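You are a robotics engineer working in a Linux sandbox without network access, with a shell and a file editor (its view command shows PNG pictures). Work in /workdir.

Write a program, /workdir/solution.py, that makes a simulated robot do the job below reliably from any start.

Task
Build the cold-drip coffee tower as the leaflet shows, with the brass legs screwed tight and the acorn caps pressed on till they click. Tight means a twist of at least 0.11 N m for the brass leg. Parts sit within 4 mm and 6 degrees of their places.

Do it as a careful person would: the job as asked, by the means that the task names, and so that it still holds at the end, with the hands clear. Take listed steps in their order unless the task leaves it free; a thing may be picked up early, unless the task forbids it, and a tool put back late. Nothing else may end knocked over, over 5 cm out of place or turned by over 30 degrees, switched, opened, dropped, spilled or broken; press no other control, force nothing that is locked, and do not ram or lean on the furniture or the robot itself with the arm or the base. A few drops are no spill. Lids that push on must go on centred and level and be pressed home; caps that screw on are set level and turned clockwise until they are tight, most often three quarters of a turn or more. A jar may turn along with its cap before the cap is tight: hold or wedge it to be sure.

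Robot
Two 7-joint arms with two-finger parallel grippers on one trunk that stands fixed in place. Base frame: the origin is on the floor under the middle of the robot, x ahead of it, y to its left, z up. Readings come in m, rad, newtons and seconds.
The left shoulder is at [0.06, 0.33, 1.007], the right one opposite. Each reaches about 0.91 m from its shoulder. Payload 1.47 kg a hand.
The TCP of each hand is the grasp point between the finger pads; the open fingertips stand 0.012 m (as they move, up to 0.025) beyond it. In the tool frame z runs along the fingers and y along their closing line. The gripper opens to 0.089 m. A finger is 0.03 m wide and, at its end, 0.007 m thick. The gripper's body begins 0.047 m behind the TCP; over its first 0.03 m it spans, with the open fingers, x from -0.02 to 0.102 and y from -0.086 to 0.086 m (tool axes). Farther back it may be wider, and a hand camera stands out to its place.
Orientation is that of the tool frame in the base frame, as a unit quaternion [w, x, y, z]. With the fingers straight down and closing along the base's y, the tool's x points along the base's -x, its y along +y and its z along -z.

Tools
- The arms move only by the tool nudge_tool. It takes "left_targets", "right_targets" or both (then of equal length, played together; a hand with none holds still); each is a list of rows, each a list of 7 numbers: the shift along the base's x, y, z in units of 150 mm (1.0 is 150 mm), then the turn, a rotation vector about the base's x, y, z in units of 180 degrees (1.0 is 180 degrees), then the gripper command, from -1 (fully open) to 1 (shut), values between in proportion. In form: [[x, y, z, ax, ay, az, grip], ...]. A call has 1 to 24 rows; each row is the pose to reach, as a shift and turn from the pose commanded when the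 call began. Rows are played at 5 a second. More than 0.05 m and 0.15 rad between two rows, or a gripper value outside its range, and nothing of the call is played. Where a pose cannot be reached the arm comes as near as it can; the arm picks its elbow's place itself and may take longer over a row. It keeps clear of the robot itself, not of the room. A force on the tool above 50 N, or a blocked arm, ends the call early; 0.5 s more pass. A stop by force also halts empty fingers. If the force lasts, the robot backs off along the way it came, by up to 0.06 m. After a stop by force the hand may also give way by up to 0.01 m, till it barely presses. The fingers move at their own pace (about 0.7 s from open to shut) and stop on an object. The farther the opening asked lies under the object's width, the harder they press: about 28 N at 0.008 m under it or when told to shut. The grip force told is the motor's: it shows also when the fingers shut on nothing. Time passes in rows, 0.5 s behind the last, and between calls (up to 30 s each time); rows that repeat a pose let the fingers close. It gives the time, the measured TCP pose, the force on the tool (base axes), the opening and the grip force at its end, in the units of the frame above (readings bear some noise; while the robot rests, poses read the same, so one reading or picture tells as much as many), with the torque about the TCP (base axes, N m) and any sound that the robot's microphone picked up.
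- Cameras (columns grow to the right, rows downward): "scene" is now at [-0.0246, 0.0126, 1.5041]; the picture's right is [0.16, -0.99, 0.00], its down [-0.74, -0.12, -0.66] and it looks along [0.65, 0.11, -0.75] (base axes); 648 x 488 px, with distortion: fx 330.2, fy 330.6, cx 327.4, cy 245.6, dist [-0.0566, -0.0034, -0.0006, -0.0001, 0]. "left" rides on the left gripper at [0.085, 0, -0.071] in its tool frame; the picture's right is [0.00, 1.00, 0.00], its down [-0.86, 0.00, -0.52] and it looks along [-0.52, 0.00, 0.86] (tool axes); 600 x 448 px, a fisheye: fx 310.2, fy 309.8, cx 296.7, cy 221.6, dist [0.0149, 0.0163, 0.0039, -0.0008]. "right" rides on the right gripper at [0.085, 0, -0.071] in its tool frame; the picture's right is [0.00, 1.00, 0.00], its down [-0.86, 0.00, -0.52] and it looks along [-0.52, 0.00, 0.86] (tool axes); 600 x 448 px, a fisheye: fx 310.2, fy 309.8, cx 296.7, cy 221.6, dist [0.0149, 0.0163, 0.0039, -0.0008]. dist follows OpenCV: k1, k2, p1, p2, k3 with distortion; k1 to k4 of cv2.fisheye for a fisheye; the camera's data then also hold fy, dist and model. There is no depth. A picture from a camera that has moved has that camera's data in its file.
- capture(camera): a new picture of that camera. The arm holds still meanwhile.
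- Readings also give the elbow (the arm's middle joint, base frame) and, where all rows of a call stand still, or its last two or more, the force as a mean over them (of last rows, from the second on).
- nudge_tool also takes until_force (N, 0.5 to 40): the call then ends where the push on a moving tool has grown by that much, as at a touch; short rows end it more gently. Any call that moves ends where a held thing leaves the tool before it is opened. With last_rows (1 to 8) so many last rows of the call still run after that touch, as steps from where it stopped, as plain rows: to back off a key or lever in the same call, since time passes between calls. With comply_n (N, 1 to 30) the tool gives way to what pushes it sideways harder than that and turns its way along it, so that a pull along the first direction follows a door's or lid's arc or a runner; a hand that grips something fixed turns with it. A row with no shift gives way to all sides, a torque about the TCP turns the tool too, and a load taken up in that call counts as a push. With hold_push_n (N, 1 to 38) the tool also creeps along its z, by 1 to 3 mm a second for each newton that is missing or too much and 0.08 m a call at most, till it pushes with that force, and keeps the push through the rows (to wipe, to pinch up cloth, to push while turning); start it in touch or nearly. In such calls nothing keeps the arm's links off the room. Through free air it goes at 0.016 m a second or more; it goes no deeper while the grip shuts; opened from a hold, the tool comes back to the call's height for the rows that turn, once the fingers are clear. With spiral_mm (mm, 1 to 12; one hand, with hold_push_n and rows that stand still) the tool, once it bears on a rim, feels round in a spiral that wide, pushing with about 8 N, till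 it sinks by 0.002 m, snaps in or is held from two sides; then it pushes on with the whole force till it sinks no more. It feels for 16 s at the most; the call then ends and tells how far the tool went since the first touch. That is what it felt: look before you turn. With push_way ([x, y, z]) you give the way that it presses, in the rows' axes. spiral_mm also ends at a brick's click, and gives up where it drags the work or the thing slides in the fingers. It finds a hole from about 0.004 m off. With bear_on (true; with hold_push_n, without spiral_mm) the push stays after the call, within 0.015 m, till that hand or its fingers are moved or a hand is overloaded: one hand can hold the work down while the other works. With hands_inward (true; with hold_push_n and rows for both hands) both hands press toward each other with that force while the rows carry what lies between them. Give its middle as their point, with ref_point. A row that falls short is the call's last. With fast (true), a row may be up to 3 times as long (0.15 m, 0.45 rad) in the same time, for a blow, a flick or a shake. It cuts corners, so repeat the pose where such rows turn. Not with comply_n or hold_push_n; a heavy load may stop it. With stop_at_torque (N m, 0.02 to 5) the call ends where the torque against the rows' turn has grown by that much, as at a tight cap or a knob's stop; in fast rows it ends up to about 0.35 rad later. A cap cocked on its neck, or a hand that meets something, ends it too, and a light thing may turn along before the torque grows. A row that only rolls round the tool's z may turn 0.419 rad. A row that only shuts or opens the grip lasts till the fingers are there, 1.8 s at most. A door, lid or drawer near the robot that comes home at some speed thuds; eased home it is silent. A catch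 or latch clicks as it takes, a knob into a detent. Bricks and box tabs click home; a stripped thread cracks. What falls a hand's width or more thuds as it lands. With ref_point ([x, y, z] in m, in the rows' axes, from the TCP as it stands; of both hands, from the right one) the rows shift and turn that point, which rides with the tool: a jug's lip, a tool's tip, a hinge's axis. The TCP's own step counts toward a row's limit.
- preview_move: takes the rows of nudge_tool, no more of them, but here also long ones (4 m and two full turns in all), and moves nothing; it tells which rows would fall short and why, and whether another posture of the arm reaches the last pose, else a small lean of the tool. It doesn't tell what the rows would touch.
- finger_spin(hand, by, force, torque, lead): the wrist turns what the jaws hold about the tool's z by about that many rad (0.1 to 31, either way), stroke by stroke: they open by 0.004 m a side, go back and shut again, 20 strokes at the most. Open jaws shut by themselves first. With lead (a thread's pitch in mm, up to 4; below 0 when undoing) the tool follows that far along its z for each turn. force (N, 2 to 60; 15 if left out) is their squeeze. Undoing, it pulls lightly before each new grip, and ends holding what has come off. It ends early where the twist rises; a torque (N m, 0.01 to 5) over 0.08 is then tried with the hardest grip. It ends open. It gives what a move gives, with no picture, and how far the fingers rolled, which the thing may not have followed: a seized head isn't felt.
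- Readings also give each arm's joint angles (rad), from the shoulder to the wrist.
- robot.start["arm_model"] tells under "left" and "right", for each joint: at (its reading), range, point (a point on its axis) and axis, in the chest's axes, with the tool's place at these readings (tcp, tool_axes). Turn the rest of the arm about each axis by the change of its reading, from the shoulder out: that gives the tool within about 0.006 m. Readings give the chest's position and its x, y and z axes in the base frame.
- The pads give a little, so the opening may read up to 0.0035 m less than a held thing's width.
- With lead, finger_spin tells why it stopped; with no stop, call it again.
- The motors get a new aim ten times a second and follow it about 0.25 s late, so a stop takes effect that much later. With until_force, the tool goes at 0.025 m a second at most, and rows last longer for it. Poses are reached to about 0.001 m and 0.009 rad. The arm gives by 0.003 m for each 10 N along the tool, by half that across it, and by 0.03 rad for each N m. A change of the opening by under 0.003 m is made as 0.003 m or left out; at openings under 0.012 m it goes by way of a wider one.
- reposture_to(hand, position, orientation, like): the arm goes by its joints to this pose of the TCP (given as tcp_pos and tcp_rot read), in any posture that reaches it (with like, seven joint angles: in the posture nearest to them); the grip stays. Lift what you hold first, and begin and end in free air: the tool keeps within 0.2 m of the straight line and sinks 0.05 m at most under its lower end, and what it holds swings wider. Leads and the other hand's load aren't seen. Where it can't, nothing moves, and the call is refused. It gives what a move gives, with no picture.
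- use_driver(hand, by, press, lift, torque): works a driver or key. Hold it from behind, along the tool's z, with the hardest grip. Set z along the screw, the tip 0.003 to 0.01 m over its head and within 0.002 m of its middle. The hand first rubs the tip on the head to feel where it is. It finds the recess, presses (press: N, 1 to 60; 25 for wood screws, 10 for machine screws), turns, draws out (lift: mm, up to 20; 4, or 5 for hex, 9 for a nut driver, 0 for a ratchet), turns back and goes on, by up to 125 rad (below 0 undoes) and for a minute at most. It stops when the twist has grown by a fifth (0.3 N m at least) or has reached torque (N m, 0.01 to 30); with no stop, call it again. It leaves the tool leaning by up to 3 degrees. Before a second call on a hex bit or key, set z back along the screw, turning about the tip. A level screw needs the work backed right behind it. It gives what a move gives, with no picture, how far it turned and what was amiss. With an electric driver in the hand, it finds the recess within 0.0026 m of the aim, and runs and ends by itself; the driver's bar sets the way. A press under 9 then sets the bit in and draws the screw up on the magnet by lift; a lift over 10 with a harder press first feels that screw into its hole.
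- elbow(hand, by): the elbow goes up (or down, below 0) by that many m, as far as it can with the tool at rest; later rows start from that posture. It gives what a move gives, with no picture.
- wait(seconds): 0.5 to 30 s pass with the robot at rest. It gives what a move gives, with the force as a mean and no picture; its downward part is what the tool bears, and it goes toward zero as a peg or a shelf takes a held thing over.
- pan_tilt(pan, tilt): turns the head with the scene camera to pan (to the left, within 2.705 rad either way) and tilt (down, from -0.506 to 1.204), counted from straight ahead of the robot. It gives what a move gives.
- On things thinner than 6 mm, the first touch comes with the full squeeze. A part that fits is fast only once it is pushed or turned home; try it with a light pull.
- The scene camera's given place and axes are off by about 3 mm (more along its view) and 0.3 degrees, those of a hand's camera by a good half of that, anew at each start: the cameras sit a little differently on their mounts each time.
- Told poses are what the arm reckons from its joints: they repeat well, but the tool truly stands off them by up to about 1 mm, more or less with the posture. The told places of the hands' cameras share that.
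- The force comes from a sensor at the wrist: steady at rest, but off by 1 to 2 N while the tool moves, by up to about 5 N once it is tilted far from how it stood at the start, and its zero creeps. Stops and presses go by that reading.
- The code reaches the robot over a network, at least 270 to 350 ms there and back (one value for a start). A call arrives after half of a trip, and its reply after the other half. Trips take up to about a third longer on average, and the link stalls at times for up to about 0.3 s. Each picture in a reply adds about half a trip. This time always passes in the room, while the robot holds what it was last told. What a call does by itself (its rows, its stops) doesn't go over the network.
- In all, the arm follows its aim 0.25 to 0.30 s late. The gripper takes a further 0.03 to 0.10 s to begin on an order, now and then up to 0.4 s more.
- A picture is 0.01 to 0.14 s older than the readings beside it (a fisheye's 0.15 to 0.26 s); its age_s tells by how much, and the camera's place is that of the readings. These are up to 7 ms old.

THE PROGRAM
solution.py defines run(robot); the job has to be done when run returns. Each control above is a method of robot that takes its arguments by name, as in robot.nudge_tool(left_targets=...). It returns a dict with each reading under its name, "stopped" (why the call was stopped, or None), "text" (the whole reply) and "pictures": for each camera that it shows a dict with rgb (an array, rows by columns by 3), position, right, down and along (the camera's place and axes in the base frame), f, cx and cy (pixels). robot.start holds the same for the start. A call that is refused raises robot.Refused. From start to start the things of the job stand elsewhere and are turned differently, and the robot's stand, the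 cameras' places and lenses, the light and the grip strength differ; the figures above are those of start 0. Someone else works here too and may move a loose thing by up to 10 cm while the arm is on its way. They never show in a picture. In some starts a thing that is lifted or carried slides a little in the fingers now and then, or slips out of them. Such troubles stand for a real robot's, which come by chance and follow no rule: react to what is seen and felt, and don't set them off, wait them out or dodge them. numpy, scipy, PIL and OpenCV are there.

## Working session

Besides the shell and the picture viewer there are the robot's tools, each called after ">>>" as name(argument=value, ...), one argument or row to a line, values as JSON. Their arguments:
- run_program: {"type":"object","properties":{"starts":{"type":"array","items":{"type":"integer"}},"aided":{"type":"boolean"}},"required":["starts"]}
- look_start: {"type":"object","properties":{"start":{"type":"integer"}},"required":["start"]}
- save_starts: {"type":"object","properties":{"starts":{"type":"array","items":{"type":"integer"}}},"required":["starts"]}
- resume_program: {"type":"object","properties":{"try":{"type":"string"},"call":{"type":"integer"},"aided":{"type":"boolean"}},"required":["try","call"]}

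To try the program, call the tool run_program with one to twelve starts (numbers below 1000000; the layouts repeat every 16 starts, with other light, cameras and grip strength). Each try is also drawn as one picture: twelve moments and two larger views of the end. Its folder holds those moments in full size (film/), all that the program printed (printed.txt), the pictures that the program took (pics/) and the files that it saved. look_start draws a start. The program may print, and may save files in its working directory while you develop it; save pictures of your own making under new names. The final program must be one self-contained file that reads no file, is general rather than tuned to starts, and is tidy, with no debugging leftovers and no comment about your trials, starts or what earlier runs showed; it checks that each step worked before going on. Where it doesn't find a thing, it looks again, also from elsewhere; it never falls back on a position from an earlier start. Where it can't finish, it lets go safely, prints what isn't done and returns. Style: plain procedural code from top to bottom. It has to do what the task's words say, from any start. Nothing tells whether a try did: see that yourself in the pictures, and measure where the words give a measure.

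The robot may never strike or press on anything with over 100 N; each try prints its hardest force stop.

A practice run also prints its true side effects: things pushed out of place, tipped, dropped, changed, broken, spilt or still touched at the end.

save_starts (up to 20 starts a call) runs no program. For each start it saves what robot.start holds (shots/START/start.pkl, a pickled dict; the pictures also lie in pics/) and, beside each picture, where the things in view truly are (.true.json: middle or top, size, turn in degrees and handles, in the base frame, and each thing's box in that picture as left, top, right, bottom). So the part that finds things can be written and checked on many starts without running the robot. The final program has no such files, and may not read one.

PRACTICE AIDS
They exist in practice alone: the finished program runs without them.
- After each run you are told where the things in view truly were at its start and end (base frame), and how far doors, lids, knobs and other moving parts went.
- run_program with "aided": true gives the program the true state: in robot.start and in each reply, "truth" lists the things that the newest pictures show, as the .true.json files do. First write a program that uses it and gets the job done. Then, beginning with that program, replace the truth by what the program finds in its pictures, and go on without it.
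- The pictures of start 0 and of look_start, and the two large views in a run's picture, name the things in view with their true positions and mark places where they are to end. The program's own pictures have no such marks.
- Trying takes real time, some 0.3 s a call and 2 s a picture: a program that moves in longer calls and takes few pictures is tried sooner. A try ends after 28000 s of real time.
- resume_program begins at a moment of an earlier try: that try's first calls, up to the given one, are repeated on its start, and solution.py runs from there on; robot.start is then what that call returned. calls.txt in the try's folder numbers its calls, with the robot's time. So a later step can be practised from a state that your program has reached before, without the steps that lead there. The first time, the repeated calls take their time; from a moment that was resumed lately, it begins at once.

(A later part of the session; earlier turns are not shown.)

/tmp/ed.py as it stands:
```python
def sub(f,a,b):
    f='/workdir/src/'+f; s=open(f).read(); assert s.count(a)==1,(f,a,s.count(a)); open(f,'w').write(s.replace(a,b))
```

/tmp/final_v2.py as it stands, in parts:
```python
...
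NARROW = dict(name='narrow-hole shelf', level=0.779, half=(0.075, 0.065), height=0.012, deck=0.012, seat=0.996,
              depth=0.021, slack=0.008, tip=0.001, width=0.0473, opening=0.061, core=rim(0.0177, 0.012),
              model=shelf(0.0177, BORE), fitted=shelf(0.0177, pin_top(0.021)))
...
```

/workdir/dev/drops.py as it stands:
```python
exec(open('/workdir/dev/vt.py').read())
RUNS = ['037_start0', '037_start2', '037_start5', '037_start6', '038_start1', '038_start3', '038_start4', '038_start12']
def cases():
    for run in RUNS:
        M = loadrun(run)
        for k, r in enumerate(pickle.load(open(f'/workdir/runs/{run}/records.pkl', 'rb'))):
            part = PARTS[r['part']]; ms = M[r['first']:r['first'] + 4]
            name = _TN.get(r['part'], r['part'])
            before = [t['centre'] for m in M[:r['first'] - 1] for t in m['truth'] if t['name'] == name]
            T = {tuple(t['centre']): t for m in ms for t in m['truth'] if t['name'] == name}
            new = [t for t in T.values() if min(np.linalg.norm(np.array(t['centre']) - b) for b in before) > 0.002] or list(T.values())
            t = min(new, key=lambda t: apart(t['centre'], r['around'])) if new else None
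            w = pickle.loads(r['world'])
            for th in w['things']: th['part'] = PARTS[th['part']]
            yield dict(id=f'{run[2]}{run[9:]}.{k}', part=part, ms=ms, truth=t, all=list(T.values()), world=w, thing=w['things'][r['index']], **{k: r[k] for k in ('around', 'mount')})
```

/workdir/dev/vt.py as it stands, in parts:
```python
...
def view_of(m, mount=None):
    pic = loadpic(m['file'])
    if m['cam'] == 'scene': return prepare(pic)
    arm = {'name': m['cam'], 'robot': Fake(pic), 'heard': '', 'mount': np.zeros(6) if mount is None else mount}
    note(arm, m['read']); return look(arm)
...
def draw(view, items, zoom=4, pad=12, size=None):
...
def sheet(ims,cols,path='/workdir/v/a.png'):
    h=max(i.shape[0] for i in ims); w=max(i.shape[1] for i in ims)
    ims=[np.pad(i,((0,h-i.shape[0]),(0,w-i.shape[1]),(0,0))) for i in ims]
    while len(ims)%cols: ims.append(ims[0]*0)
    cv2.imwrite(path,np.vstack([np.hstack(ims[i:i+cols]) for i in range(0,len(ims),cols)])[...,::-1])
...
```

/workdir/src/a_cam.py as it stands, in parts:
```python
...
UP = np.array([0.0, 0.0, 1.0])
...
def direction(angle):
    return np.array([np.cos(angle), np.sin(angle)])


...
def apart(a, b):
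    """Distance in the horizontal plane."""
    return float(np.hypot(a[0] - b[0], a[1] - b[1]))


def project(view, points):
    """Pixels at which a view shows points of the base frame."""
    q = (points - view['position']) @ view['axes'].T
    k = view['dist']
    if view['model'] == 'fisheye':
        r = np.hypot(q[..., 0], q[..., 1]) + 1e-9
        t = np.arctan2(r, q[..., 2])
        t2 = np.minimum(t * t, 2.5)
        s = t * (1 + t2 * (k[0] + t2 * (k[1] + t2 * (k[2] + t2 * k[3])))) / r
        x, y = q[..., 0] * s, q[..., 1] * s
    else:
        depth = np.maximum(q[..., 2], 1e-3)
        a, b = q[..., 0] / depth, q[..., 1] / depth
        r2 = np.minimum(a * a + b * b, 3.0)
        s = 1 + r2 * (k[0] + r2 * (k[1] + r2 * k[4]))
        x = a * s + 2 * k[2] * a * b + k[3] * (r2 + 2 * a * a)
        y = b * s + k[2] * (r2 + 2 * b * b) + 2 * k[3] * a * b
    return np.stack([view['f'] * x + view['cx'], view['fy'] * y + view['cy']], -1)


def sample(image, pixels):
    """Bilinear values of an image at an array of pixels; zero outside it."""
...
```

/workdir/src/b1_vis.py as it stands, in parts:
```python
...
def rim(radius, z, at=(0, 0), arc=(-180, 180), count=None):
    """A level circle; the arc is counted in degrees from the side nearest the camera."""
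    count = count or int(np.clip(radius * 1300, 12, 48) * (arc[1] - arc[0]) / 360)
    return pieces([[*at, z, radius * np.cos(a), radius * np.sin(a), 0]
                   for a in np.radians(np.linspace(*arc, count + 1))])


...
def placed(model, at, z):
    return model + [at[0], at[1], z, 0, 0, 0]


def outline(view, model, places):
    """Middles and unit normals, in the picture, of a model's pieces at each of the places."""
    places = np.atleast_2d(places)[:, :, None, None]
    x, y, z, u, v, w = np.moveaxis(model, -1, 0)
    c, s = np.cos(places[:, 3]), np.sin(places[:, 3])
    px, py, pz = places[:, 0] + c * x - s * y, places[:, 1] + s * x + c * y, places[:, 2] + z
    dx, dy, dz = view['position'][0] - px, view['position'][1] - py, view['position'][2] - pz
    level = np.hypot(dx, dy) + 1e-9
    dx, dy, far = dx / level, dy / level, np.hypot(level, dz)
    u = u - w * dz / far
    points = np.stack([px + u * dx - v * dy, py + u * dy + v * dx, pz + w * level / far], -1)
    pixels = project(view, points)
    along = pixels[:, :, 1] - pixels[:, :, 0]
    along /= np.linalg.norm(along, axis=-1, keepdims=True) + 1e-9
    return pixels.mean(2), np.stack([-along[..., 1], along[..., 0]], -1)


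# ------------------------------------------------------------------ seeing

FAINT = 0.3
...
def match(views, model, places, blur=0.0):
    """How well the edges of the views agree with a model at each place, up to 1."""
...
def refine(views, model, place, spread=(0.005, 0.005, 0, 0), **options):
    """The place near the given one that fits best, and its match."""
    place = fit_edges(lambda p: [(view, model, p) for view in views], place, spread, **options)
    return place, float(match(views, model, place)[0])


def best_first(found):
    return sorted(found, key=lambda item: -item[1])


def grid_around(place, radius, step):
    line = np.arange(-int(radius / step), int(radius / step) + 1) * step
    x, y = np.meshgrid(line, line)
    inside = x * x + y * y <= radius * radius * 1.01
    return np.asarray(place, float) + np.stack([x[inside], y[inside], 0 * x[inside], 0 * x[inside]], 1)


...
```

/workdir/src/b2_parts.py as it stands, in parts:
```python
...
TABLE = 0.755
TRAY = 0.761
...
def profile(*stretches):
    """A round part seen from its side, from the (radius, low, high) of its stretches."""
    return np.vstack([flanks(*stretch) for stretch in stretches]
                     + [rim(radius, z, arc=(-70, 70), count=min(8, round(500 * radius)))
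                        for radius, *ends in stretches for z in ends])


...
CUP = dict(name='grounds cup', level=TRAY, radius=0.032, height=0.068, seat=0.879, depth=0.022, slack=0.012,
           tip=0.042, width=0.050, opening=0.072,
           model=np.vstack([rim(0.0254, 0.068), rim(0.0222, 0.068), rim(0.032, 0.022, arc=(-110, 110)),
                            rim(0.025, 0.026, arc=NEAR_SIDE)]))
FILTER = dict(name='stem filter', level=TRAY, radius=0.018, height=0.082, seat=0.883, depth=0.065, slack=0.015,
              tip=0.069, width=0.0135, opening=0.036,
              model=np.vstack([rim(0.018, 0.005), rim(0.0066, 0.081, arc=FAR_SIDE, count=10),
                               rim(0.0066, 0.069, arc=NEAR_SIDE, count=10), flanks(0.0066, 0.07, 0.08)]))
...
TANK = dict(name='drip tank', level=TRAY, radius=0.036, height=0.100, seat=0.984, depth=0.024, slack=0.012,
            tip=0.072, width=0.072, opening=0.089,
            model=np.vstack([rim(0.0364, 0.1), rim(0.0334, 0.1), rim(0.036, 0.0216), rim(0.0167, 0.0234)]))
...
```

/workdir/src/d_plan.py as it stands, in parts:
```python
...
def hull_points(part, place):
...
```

View /workdir/v/a.png

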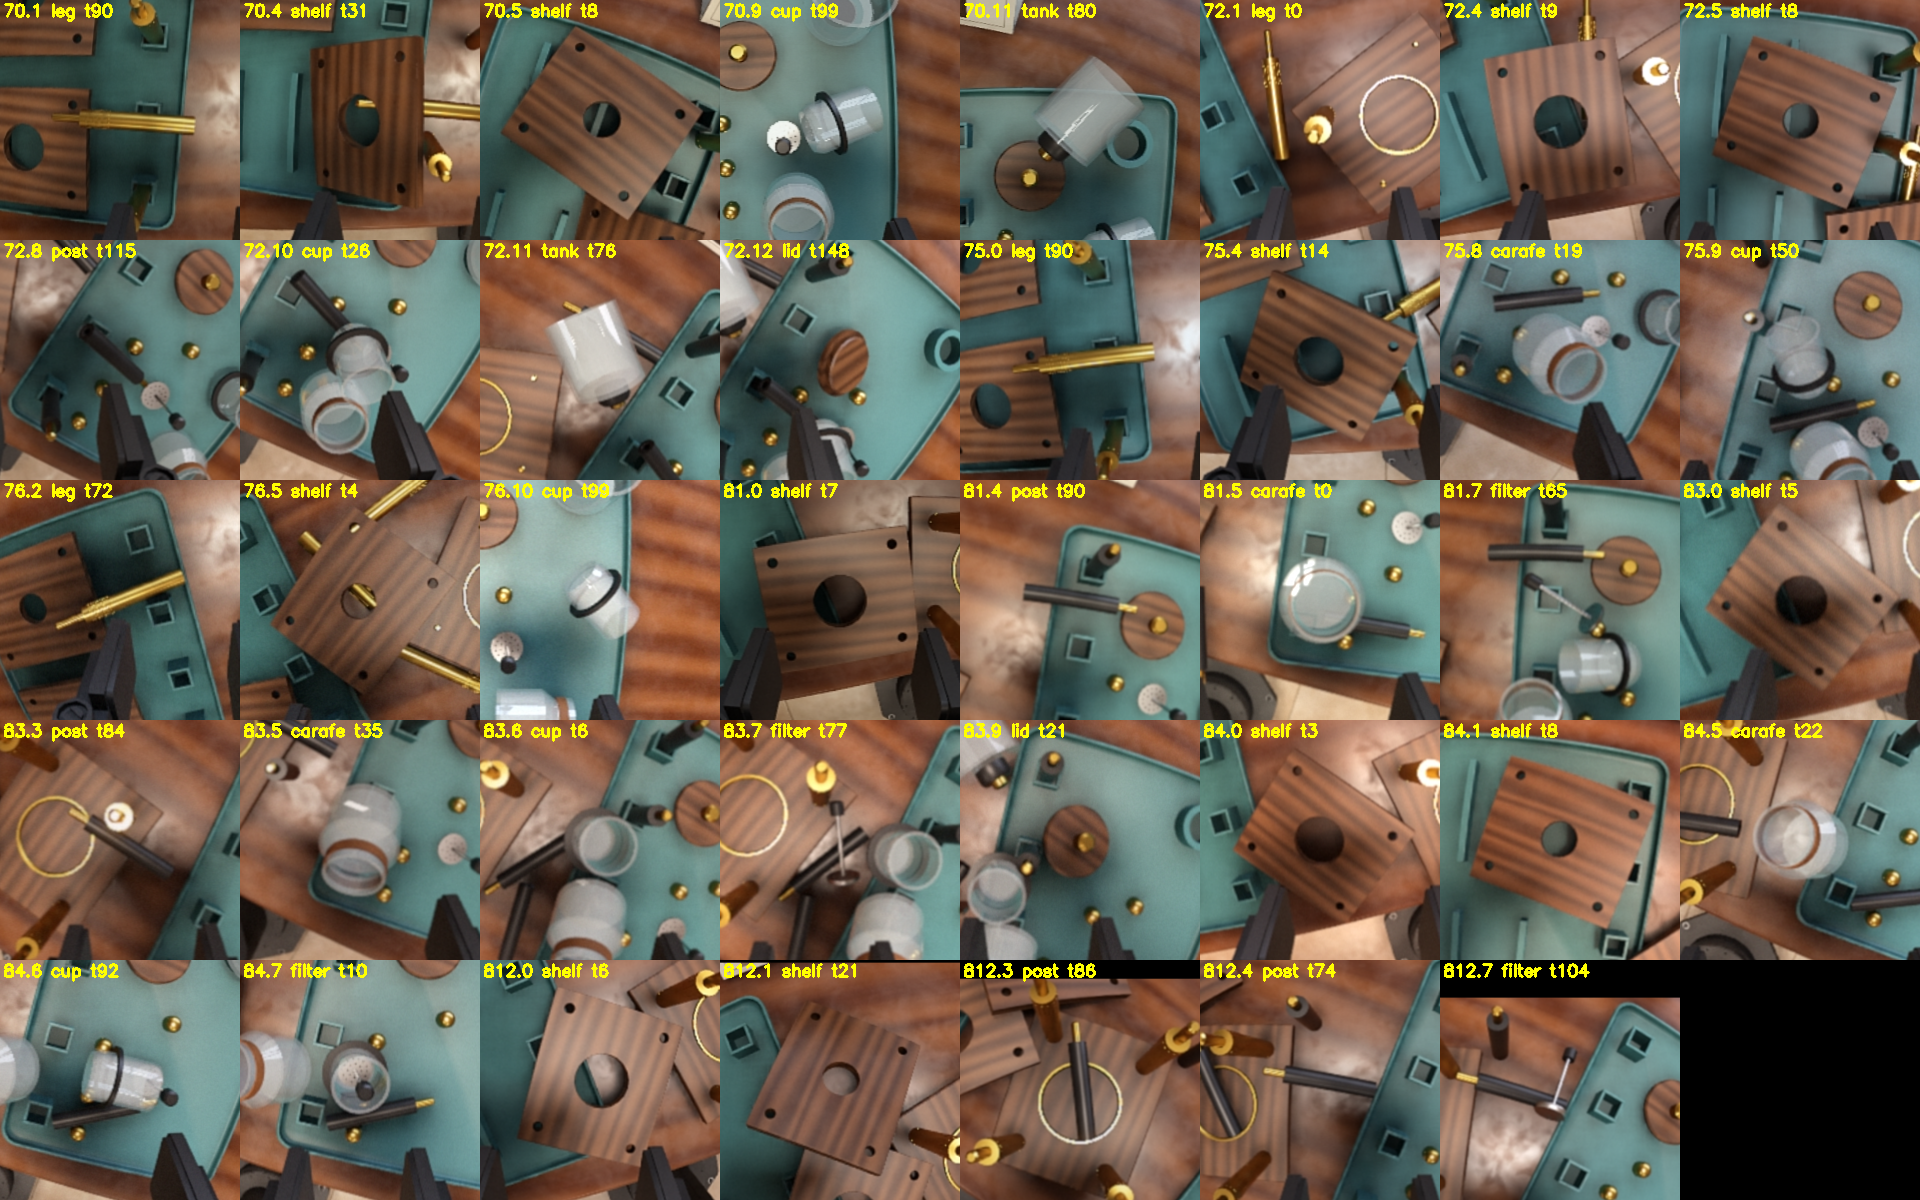

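```bash
cd /workdir; cat /tmp/ed.py; cat > /tmp/e1.py <<'E'
exec(open('/tmp/ed.py').read())
s=open('/workdir/src/b1_vis.py').read()
a=s.index('def outline('); b=s.index('# ------------------------------------------------------------------ seeing')
s=s[:a]+'''def outline(view, model, places):
    """Middles and unit normals, in the picture, of a model's pieces at each of the places."""
    places = np.atleast_2d(places)
    axes = attitude(places).as_matrix()
    eye = ((view['position'] - places[:, None, :3]) @ axes)[:, None]
    x, y, z, u, v, w = np.moveaxis(model, -1, 0)
    dx, dy, dz = eye[..., 0] - x, eye[..., 1] - y, eye[..., 2] - z
    level = np.hypot(dx, dy) + 1e-9
    dx, dy, far = dx / level, dy / level, np.hypot(level, dz)
    u = u - w * dz / far
    points = np.stack([x + u * dx - v * dy, y + u * dy + v * dx, z + w * level / far], -1)
    points = points.reshape(len(places), -1, 3) @ axes.transpose(0, 2, 1) + places[:, None, :3]
    pixels = project(view, points).reshape(len(places), -1, 2, 2)
    along = pixels[:, :, 1] - pixels[:, :, 0]
    along /= np.linalg.norm(along, axis=-1, keepdims=True) + 1e-9
    return pixels.mean(2), np.stack([-along[..., 1], along[..., 0]], -1)


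'''+s[b:]
open('/workdir/src/b1_vis.py','w').write(s)
sub('a_cam.py','''def project(view, points):''','''def attitude(places):
    """The rotations of places: their yaw and then, if they have one, their lean."""
    lean = np.zeros((*places.shape[:-1], 3))
    lean[..., :places.shape[-1] - 4] = places[..., 4:]
    return Rotation.from_rotvec(lean) * Rotation.from_rotvec(places[..., 3:4] * UP)


def project(view, points):''')
E
python3 /tmp/e1.py; cat > /tmp/t8.py <<'E'
exec(open('/workdir/dev/drops.py').read())
C=list(cases()); c=C[5]; V=[view_of(m,c['mount']) for m in c['ms']]
P=grid_around(c['around'],0.125,0.004)
old={}; exec(open('/tmp/final_v2.py').read(),old)
for f in (old['match'],match):
    t=time.time(); s=f(V[:1],NARROW['model'][::4],P,1.8); print(time.time()-t,s.max(),len(P),len(NARROW['model'][::4]))
    t=time.time(); [f(V[:1],NARROW['model'],P[0]) for _ in range(100)]; print(time.time()-t)
E
python3 /tmp/t8.py
```

```text
def sub(f,a,b):
    f='/workdir/src/'+f; s=open(f).read(); assert s.count(a)==1,(f,a,s.count(a)); open(f,'w').write(s.replace(a,b))
0.05256533622741699 0.23891184599366505 3125 32
0.15515351295471191
0.04419445991516113 0.23891184599366722 3125 32
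0.148651123046875
```

```bash
cd /workdir; cat > /tmp/proto.py <<'E'
def centred(part, tipped):
    return placed(part['side' if tipped else 'model'], (0, 0), -part['height'] / 2)

def lean_of(place):
    return float(np.linalg.norm(place[4:]))

def hull_of(part, place):
    return place[:3] + attitude(place).apply(hull_points(part, np.array([0, 0, -part['height'] / 2, 0])))

def stances(part, tipped):
    if 'half' in part:
        return [(yaw, 0, 0) for yaw in np.arange(0, np.pi, 0.06)]
    step = 0.016 / part['height']
    return [(0, *(lean * direction(way))) for lean in ((1.0, 1.3, 1.6, 1.9) if tipped else (0.01, 0.3, 0.6))
            for way in np.arange(0, 2 * np.pi, step / np.sin(lean))]

def find_askew(views, part, around, radius, tipped):
    model = centred(part, tipped)
    sparse = model[::1 + len(model) // 30]
    shifts = np.pad(grid_around(np.zeros(4), radius, 0.005), ((0, 0), (0, 2)))
    rng = np.random.default_rng(0)
    found = []
    for view in views[:2]:
        seeds = []
        for stance in stances(part, tipped):
            place = np.array([*around[:3], *stance])
            place[2] += around[2] - hull_of(part, place)[:, 2].min()
            scores = match([view], sparse, place + shifts, blur=2.0)
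            seeds.append((place + shifts[scores.argmax()], scores.max()))
        for place, _ in best_first(seeds)[:16]:
            sight = (view['position'] - place[:3]) / (view['position'][2] - place[2])
            for scale, blur in ((1, 2.5), (0.6, 2), (0.35, 1.3), (0.2, 1.0)):
                spread = [0.002, 0.002, 0.002, 0.03 * ('half' in part), 0.08, 0.08]
                trials = place + scale * (rng.normal(size=(300, 6)) * spread + np.outer(rng.normal(size=300) * 0.015, [*sight, 0, 0, 0]))
                trials[0] = place
                place = trials[match(views, sparse, trials, blur).argmax()]
            found.append((place, match(views, model, place)[0]))
    return best_first([track_askew(views, part, place) for place, _ in best_first(found)[:8]])

def track_askew(views, part, place):
    model = centred(part, 'side' in part and lean_of(place) > 0.8)
    return refine(views, model, place, (0.004, 0.004, 0.004, 0.03 * ('half' in part), 0.08, 0.08), reaches=(5, 3, 2, 1.5))
E
cat > /tmp/t9.py <<'E'
exec(open('/workdir/dev/drops.py').read()); exec(open('/tmp/proto.py').read())
half=int(sys.argv[1]); out={}
def awkward(c):
    t=c['truth']
    return t and t['centre'][2]>0.5 and not (t['tilt']<2 and min(abs(t['foot_top_z'][0]-z) for z in (TABLE,TRAY,0.779))<0.002)
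for c in [c for c in cases() if awkward(c)][half::2]:
    t=c['truth']; part=c['part']; t0=time.time()
    V=[view_of(m,c['mount']) for m in c['ms'][:2]]
    around=np.array([*c['around'][:2],TRAY+0.008,0])
    F=best_first([f for tipped in (False,True) if 'side' in part or not tipped for f in find_askew(V,part,around,0.125,tipped)])
    err=lambda p: min(np.linalg.norm(p[:3]-u['centre']) for u in c['all'])*1000
    good=[f for f in F if err(f[0])<8]; bad=[f for f in F if err(f[0])>=8]
    print(c['id'],part['name'],'t',t['tilt'],'| OK' if err(F[0][0])<8 else '| MISS', *(['%.2f e%.1f t%.0f'%(good[0][1],err(good[0][0]),np.degrees(lean_of(good[0][0])))] if good else []),'| bad',*(['%.2f e%.0f t%.0f z%.3f'%(bad[0][1],err(bad[0][0]),np.degrees(lean_of(bad[0][0])),bad[0][0][2])] if bad else []),'%.0fs'%(time.time()-t0),flush=True)
    out[c['id']]=F
pickle.dump(out,open(f'/tmp/F{half}.pkl','wb'))
E
export OMP_NUM_THREADS=1 OPENBLAS_NUM_THREADS=1; (timeout 560 python3 /tmp/t9.py 0 > /tmp/o0.txt & timeout 560 python3 /tmp/t9.py 1 > /tmp/o1.txt; wait); sort -k2,3 /tmp/o0.txt /tmp/o1.txt
```

```text
72.6 black post t 90 | OK 0.72 e2.2 t89 | bad 0.50 e47 t47 z0.817 12s
72.8 black post t 115 | OK 0.73 e1.3 t89 | bad 0.46 e50 t22 z0.832 12s
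75.6 black post t 90 | OK 0.76 e3.2 t88 | bad 0.65 e21 t100 z0.762 11s
76.6 black post t 90 | OK 0.82 e1.6 t88 | bad 0.64 e22 t92 z0.763 11s
81.2 black post t 90 | OK 0.71 e5.2 t87 | bad 0.63 e26 t92 z0.778 12s
81.3 black post t 90 | OK 0.76 e2.0 t90 | bad 0.68 e22 t91 z0.762 12s
81.4 black post t 90 | OK 0.72 e3.1 t1 | bad 0.70 e162 t0 z0.854 12s
812.3 black post t 86 | OK 0.72 e0.9 t85 | bad 0.70 e21 t94 z0.790 10s
812.4 black post t 74 | OK 0.76 e2.0 t74 | bad 0.58 e108 t37 z0.737 11s
83.3 black post t 84 | MISS 0.62 e1.9 t85 | bad 0.75 e68 t5 z0.853 13s
84.4 black post t 90 | MISS 0.64 e2.1 t83 | bad 0.72 e52 t6 z0.854 11s
70.1 brass leg t 90 | OK 0.74 e0.3 t0 | bad 0.58 e15 t60 z0.787 19s
72.0 brass leg t 90 | OK 0.79 e2.6 t1 | bad 0.63 e32 t90 z0.764 16s
72.1 brass leg t 0 | OK 0.79 e1.9 t1 | bad 0.64 e33 t91 z0.763 15s
75.0 brass leg t 90 | OK 0.66 e1.5 t1 | bad 0.57 e19 t86 z0.783 15s
75.2 brass leg t 90 | OK 0.68 e2.1 t89 | bad 0.68 e12 t85 z0.753 15s
76.2 brass leg t 72 | OK 0.75 e1.1 t0 | bad 0.52 e83 t9 z0.870 16s
75.8 carafe t 19 | OK 0.65 e1.4 t18 | bad 0.36 e8 t120 z0.803 10s
76.9 carafe t 90 | OK 0.54 e3.4 t93 | bad 0.45 e57 t114 z0.781 10s
81.5 carafe t 0 | OK 0.70 e0.8 t0 | bad 0.39 e144 t115 z0.771 11s
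83.5 carafe t 35 | OK 0.62 e3.9 t29 | bad 0.38 e39 t47 z0.828 11s
84.5 carafe t 22 | OK 0.69 e1.2 t22 | bad 0.60 e12 t8 z0.794 9s
70.11 drip tank t 80 | MISS | bad 0.44 e175 t122 z0.788 11s
72.11 drip tank t 76 | OK 0.52 e2.1 t74 | bad 0.44 e22 t103 z0.801 10s
75.10 drip tank t 90 | MISS | bad 0.40 e111 t69 z0.764 11s
83.8 drip tank t 90 | OK 0.64 e1.1 t89 | bad 0.52 e23 t90 z0.792 10s
84.8 drip tank t 90 | MISS | bad 0.40 e118 t73 z0.765 9s
70.9 grounds cup t 99 | MISS 0.60 e5.2 t94 | bad 0.67 e113 t25 z0.805 9s
72.10 grounds cup t 26 | MISS | bad 0.74 e72 t30 z0.809 9s
75.9 grounds cup t 50 | OK 0.62 e1.1 t49 | bad 0.58 e133 t26 z0.815 9s
76.10 grounds cup t 99 | OK 0.62 e1.3 t95 | bad 0.39 e142 t35 z0.817 8s
83.6 grounds cup t 6 | OK 0.71 e1.9 t6 | bad 0.56 e10 t9 z0.801 9s
84.6 grounds cup t 92 | OK 0.64 e7.4 t87 | bad 0.63 e8 t85 z0.785 8s
72.12 lid t 148 | MISS | bad 0.64 e11 t29 z0.787 2s
83.9 lid t 21 | OK 0.67 e1.6 t23 | bad 0.46 e8 t36 z0.784 2s
70.5 narrow-hole shelf t 8 | OK 0.86 e1.4 t8 | bad 0.24 e60 t5 z0.778 4s
72.5 narrow-hole shelf t 8 | OK 0.83 e0.8 t8 | bad 0.27 e15 t5 z0.774 4s
76.5 narrow-hole shelf t 4 | OK 0.71 e1.6 t4 | bad 0.22 e104 t8 z0.762 4s
812.1 narrow-hole shelf t 21 | OK 0.83 e0.3 t21 | bad 0.54 e9 t16 z0.779 4s
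84.1 narrow-hole shelf t 8 | OK 0.83 e1.4 t8 | bad 0.27 e168 t5 z0.759 4s
81.7 stem filter t 65 | MISS | bad 0.45 e157 t88 z0.784 11s
812.7 stem filter t 104 | MISS | bad 0.56 e170 t49 z0.795 9s
83.7 stem filter t 77 | OK 0.49 e1.6 t88 | bad 0.44 e114 t30 z0.834 10s
84.7 stem filter t 10 | OK 0.52 e4.4 t15 | bad 0.51 e9 t19 z0.811 8s
70.4 wide-hole shelf t 31 | MISS 0.24 e4.5 t20 | bad 0.35 e10 t12 z0.809 5s
72.4 wide-hole shelf t 9 | OK 0.84 e1.1 t8 | bad 5s
75.4 wide-hole shelf t 14 | OK 0.82 e0.9 t14 | bad 4s
81.0 wide-hole shelf t 7 | OK 0.83 e1.0 t7 | bad 4s
812.0 wide-hole shelf t 6 | OK 0.79 e0.7 t5 | bad 4s
83.0 wide-hole shelf t 5 | OK 0.77 e0.9 t5 | bad 0.28 e12 t3 z0.783 5s
84.0 wide-hole shelf t 3 | OK 0.75 e1.0 t2 | bad 4s
```

```bash
cd /workdir; cat > /tmp/t10.py <<'E'
exec(open('/workdir/dev/drops.py').read()); exec(open('/tmp/proto.py').read())
ims=[]
for c in cases():
    t=c['truth']; part=c['part']
    if not t or t['centre'][2]<0.5 or t['tilt']<45 or part['name'] not in sys.argv[1:]: continue
    V=[view_of(m,c['mount']) for m in c['ms'][:3]]; model=centred(part,True)
    P=np.array([[*t['centre'],0,*(np.radians(t['tilt'])*direction(a))] for a in np.arange(0,6.28,0.03)])
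    p=P[match(V,model,P,1.0).argmax()]; s0=match(V,model,p)[0]
    q,s=track_askew(V,part,p); print(c['id'],'%.2f %.2f'%(s0,s),(q-p)[:3]*1000,[round(match([v],model,q)[0],2) for v in V], 'dist %.0f'%(1000*apart(p,c['around'])))
    ims+=[draw(v,[(model,p)],size=310) for v in V[:2]]
sheet(ims,6)
E
python3 /tmp/t10.py 'drip tank' 'stem filter' 'grounds cup'
```

```text
70.9 0.58 0.56 [0.4534 1.2224 0.323 ] [np.float64(0.54), np.float64(0.62), np.float64(0.52)] dist 49
70.11 0.53 0.56 [ 0.0311  0.6694 -0.9217] [np.float64(0.63), np.float64(0.49), np.float64(0.56)] dist 65
72.11 0.53 0.54 [-0.9444  0.3619  0.7927] [np.float64(0.42), np.float64(0.56), np.float64(0.66)] dist 57
75.9 0.59 0.59 [ 0.6644 -0.0696  0.2858] [np.float64(0.56), np.float64(0.68), np.float64(0.53)] dist 27
75.10 0.52 0.56 [ 0.379   0.7706 -0.8454] [np.float64(0.64), np.float64(0.53), np.float64(0.51)] dist 61
76.10 0.62 0.63 [ 0.5348 -0.3857 -0.0095] [np.float64(0.61), np.float64(0.59), np.float64(0.7)] dist 100
81.7 0.36 0.54 [1.6639 0.031  0.8939] [np.float64(0.6), np.float64(0.47), np.float64(0.56)] dist 55
83.7 0.54 0.59 [-0.438  -0.2799 -0.1821] [np.float64(0.61), np.float64(0.6), np.float64(0.56)] dist 29
83.8 0.65 0.63 [-1.1211 -0.1939  0.9668] [np.float64(0.57), np.float64(0.71), np.float64(0.54)] dist 110
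84.6 0.60 0.60 [-0.127  -0.0155  0.0357] [np.float64(0.63), np.float64(0.62), np.float64(0.55)] dist 58
84.8 0.35 0.47 [-0.0837  1.59   -0.2634] [np.float64(0.45), np.float64(0.6), np.float64(0.35)] dist 59
812.7 0.43 0.49 [-1.005  -0.8905  1.919 ] [np.float64(0.56), np.float64(0.48), np.float64(0.42)] dist 107
```

View /workdir/v/a.png

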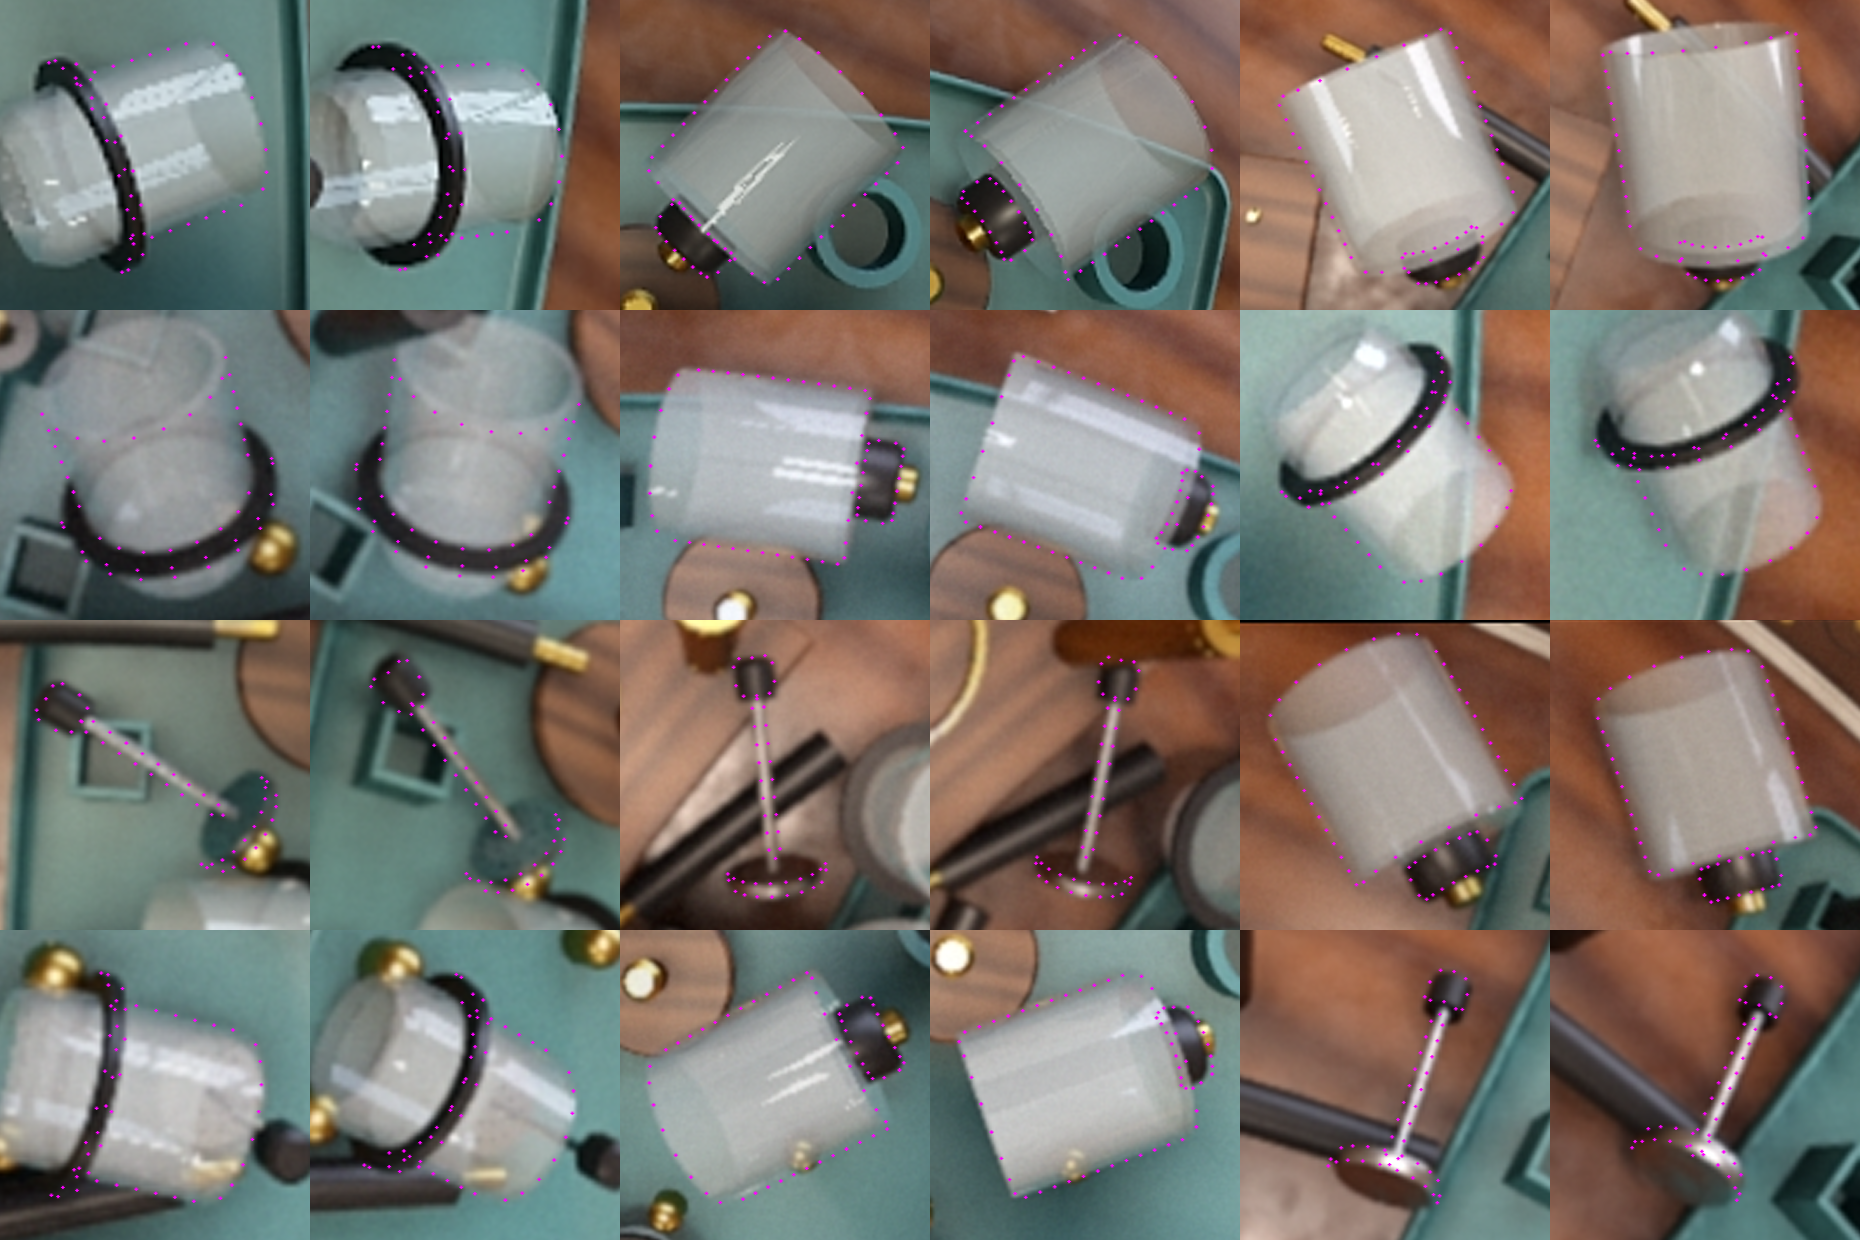

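```bash
cd /workdir; cat > /tmp/proto.py <<'E'
CUP['side'] = profile((0.025, 0.026, 0.068), (0.032, 0.022, 0.026), (0.024, 0.002, 0.02))
TANK['side'] = np.vstack([profile((0.036, 0.023, 0.1), (0.0165, 0.008, 0.022), (0.005, 0, 0.008)), rim(0.036, 0.1, arc=(110, 250), count=8)])
FILTER['side'] = np.vstack([profile((0.002, 0.008, 0.067), (0.0066, 0.069, 0.082)), rim(0.018, 0.003)])

def centred(part, tipped):
    return placed(part['side' if tipped else 'model'], (0, 0), -part['height'] / 2)

def lean_of(place):
    return float(np.linalg.norm(place[4:]))

def hull_of(part, place):
    return place[:3] + attitude(place).apply(hull_points(part, np.array([0, 0, -part['height'] / 2, 0])))

def stances(part, tipped):
    if 'half' in part:
        return [(yaw, 0, 0) for yaw in np.arange(0, np.pi, 0.06)]
    step = 0.016 / part['height']
    return [(0, *(lean * direction(way))) for lean in ((1.0, 1.3, 1.6, 1.9) if tipped else (0.01, 0.3, 0.6))
            for way in np.arange(0, 2 * np.pi, step / np.sin(lean))]

def is_teal(view, points):
    red, green, blue = np.moveaxis(sample(view['rgb'].astype(np.float32), project(view, points)) + 4, -1, 0)
    return (green > TG * red) & (blue > 1.05 * red)
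TG = 1.3

def find_askew(views, part, around, radius, tipped):
    model = centred(part, tipped)
    sparse = model[::1 + len(model) // 40]
    shifts = np.pad(grid_around(np.zeros(4), radius, 0.004), ((0, 0), (0, 2)))
    rng = np.random.default_rng(0)
    found = []
    for view, rise in zip(views, (0, 0.015)):
        seeds = []
        for stance in stances(part, tipped):
            place = np.array([*around[:3], *stance])
            place[2] += around[2] + rise - hull_of(part, place)[:, 2].min()
            places = place + shifts
            if 'half' not in part and part is not FILTER:
                places = places[~is_teal(view, places[:, :3])]
            scores = match([view], sparse, places, blur=1.8)
            for _ in range(3):
                seeds.append((places[scores.argmax()], scores.max()))
                scores[np.hypot(*(places - seeds[-1][0])[:, :2].T) < 0.015] = -1
        kept = []
        for place, _ in best_first(seeds):
            if len(kept) < 30 and sum(apart(place, other) < 0.015 for other in kept) < 4:
                kept.append(place)
        for place in kept:
            sight = (view['position'] - place[:3]) / (view['position'][2] - place[2])
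            for scale, blur in ((1, 2.5), (0.6, 2), (0.35, 1.3), (0.2, 1.0)):
                spread = [0.002, 0.002, 0.002, 0.03 * ('half' in part), 0.08, 0.08]
                trials = place + scale * (rng.normal(size=(300, 6)) * spread + np.outer(rng.normal(size=300) * 0.015, [*sight, 0, 0, 0]))
                trials[0] = place
                place = trials[match(views, sparse, trials, blur).argmax()]
            found.append((place, match(views, model, place)[0]))
    return best_first([track_askew(views, part, place) for place, _ in best_first(found)[:16]])

def track_askew(views, part, place):
    model = centred(part, 'side' in part and lean_of(place) > 0.8)
    return refine(views, model, place, (0.004, 0.004, 0.004, 0.03 * ('half' in part), 0.08, 0.08), reaches=(4, 2.5, 1.5))
E
cat > /tmp/t9.py <<'E'
exec(open('/workdir/dev/drops.py').read()); exec(open('/tmp/proto.py').read())
half=int(sys.argv[1]); out={}; names=sys.argv[2:]
def awkward(c):
    t=c['truth']
    return t and t['centre'][2]>0.5 and not (t['tilt']<2 and min(abs(t['foot_top_z'][0]-z) for z in (TABLE,TRAY,0.779))<0.002)
for c in [c for c in cases() if awkward(c) and (not names or c['part']['name'].split()[-1] in names)][half::2]:
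    t=c['truth']; part=c['part']; t0=time.time()
    V=[view_of(m,c['mount']) for m in c['ms'][:2]]
    around=np.array([*c['around'][:2],TRAY,0])
    F=best_first([f for tipped in (False,True) if 'side' in part or not tipped for f in find_askew(V,part,around,0.125,tipped)])
    out[c['id']]=F
    others=[u['centre'] for m in c['ms'] for u in m['truth'] if u['centre']!=t['centre'] and 'shelf' not in u['name'] and 'base' not in u['name']]
    F=[f for f in F if min(np.linalg.norm(f[0][:3]-np.array(others),axis=1),default=1)>0.02 or np.linalg.norm(f[0][:3]-t['centre'])<0.008]
    err=lambda p: np.linalg.norm(p[:3]-t['centre'])*1000
    good=[f for f in F if err(f[0])<8]; bad=[f for f in F if err(f[0])>=8]
    print(c['id'],part['name'],'t',t['tilt'],'| OK' if err(F[0][0])<8 else '| MISS', *(['%.2f e%.1f t%.0f'%(good[0][1],err(good[0][0]),np.degrees(lean_of(good[0][0])))] if good else []),'| bad',*(['%.2f e%.0f t%.0f z%.3f'%(bad[0][1],err(bad[0][0]),np.degrees(lean_of(bad[0][0])),bad[0][0][2])] if bad else []),'%.0fs'%(time.time()-t0),flush=True)
pickle.dump(out,open(f'/tmp/F{half}.pkl','wb'))
E
cat > /tmp/both.sh <<'E'
export OMP_NUM_THREADS=1 OPENBLAS_NUM_THREADS=1; f=$1; shift; (python3 $f 0 "$@" > /tmp/o0.txt 2>&1 & python3 $f 1 "$@" > /tmp/o1.txt 2>&1; wait); sort -k2,3 /tmp/o0.txt /tmp/o1.txt
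E
bash /tmp/both.sh /tmp/t9.py tank filter cup carafe leg post
```

```text
72.6 black post t 90 | OK 0.72 e2.0 t88 | bad 0.65 e21 t91 z0.762 16s
72.8 black post t 115 | OK 0.70 e0.9 t114 | bad 0.65 e134 t90 z0.763 16s
75.6 black post t 90 | OK 0.74 e4.9 t81 | bad 0.68 e19 t92 z0.767 14s
76.6 black post t 90 | OK 0.82 e1.5 t88 | bad 0.64 e22 t92 z0.763 20s
81.2 black post t 90 | OK 0.71 e4.9 t86 | bad 0.63 e26 t90 z0.777 17s
81.3 black post t 90 | OK 0.76 e2.0 t89 | bad 0.68 e22 t91 z0.763 17s
81.4 black post t 90 | OK 0.70 e2.2 t83 | bad 0.63 e20 t99 z0.776 15s
812.3 black post t 86 | OK 0.72 e0.9 t86 | bad 0.70 e21 t94 z0.790 23s
812.4 black post t 74 | OK 0.76 e2.1 t74 | bad 0.68 e22 t105 z0.773 19s
83.3 black post t 84 | OK 0.62 e2.0 t84 | bad 0.58 e22 t96 z0.790 18s
84.4 black post t 90 | OK 0.64 e2.6 t86 | bad 0.61 e13 t48 z0.775 19s
70.1 brass leg t 90 | OK 0.62 e2.5 t91 | bad 0.56 e12 t87 z0.788 30s
72.0 brass leg t 90 | OK 0.74 e1.2 t89 | bad 0.65 e14 t68 z0.778 28s
72.1 brass leg t 0 | OK 0.79 e1.9 t0 | bad 0.64 e106 t91 z0.763 25s
75.0 brass leg t 90 | OK 0.60 e0.6 t89 | bad 0.58 e19 t101 z0.782 25s
75.2 brass leg t 90 | MISS 0.61 e5.6 t72 | bad 0.68 e12 t87 z0.752 24s
76.2 brass leg t 72 | OK 0.63 e5.5 t73 | bad 0.59 e35 t96 z0.773 26s
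75.8 carafe t 19 | OK 0.65 e1.4 t18 | bad 0.61 e8 t19 z0.802 17s
76.9 carafe t 90 | OK 0.54 e3.4 t93 | bad 0.45 e56 t118 z0.783 16s
81.5 carafe t 0 | OK 0.70 e0.8 t0 | bad 0.63 e11 t1 z0.820 17s
83.5 carafe t 35 | OK 0.63 e4.0 t30 | bad 0.47 e33 t22 z0.815 17s
84.5 carafe t 22 | OK 0.69 e1.3 t22 | bad 0.63 e8 t22 z0.797 17s
70.11 drip tank t 80 | OK 0.52 e0.9 t80 | bad 0.37 e191 t110 z0.779 23s
72.11 drip tank t 76 | OK 0.54 e2.2 t77 | bad 0.43 e155 t18 z0.757 21s
75.10 drip tank t 90 | OK 0.56 e0.9 t90 | bad 0.40 e25 t92 z0.797 23s
83.8 drip tank t 90 | OK 0.59 e1.0 t90 | bad 0.48 e28 t101 z0.793 27s
84.8 drip tank t 90 | OK 0.40 e3.8 t89 | bad 0.37 e134 t95 z0.753 26s
70.9 grounds cup t 99 | MISS | bad 0.49 e12 t92 z0.781 22s
72.10 grounds cup t 26 | OK 0.63 e1.5 t26 | bad 0.59 e67 t51 z0.824 15s
75.9 grounds cup t 50 | OK 0.61 e1.6 t48 | bad 0.58 e134 t26 z0.810 16s
76.10 grounds cup t 99 | OK 0.53 e1.9 t104 | bad 0.48 e27 t96 z0.767 16s
83.6 grounds cup t 6 | OK 0.71 e1.9 t6 | bad 0.57 e177 t50 z0.740 20s
84.6 grounds cup t 92 | MISS 0.49 e5.7 t82 | bad 0.56 e10 t83 z0.785 17s
81.7 stem filter t 65 | MISS | bad 0.57 e53 t103 z0.766 17s
812.7 stem filter t 104 | MISS 0.51 e2.3 t110 | bad 0.52 e169 t88 z0.757 20s
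83.7 stem filter t 77 | MISS | bad 0.52 e139 t110 z0.811 19s
84.7 stem filter t 10 | OK 0.60 e3.7 t14 | bad 0.46 e48 t103 z0.768 21s
```

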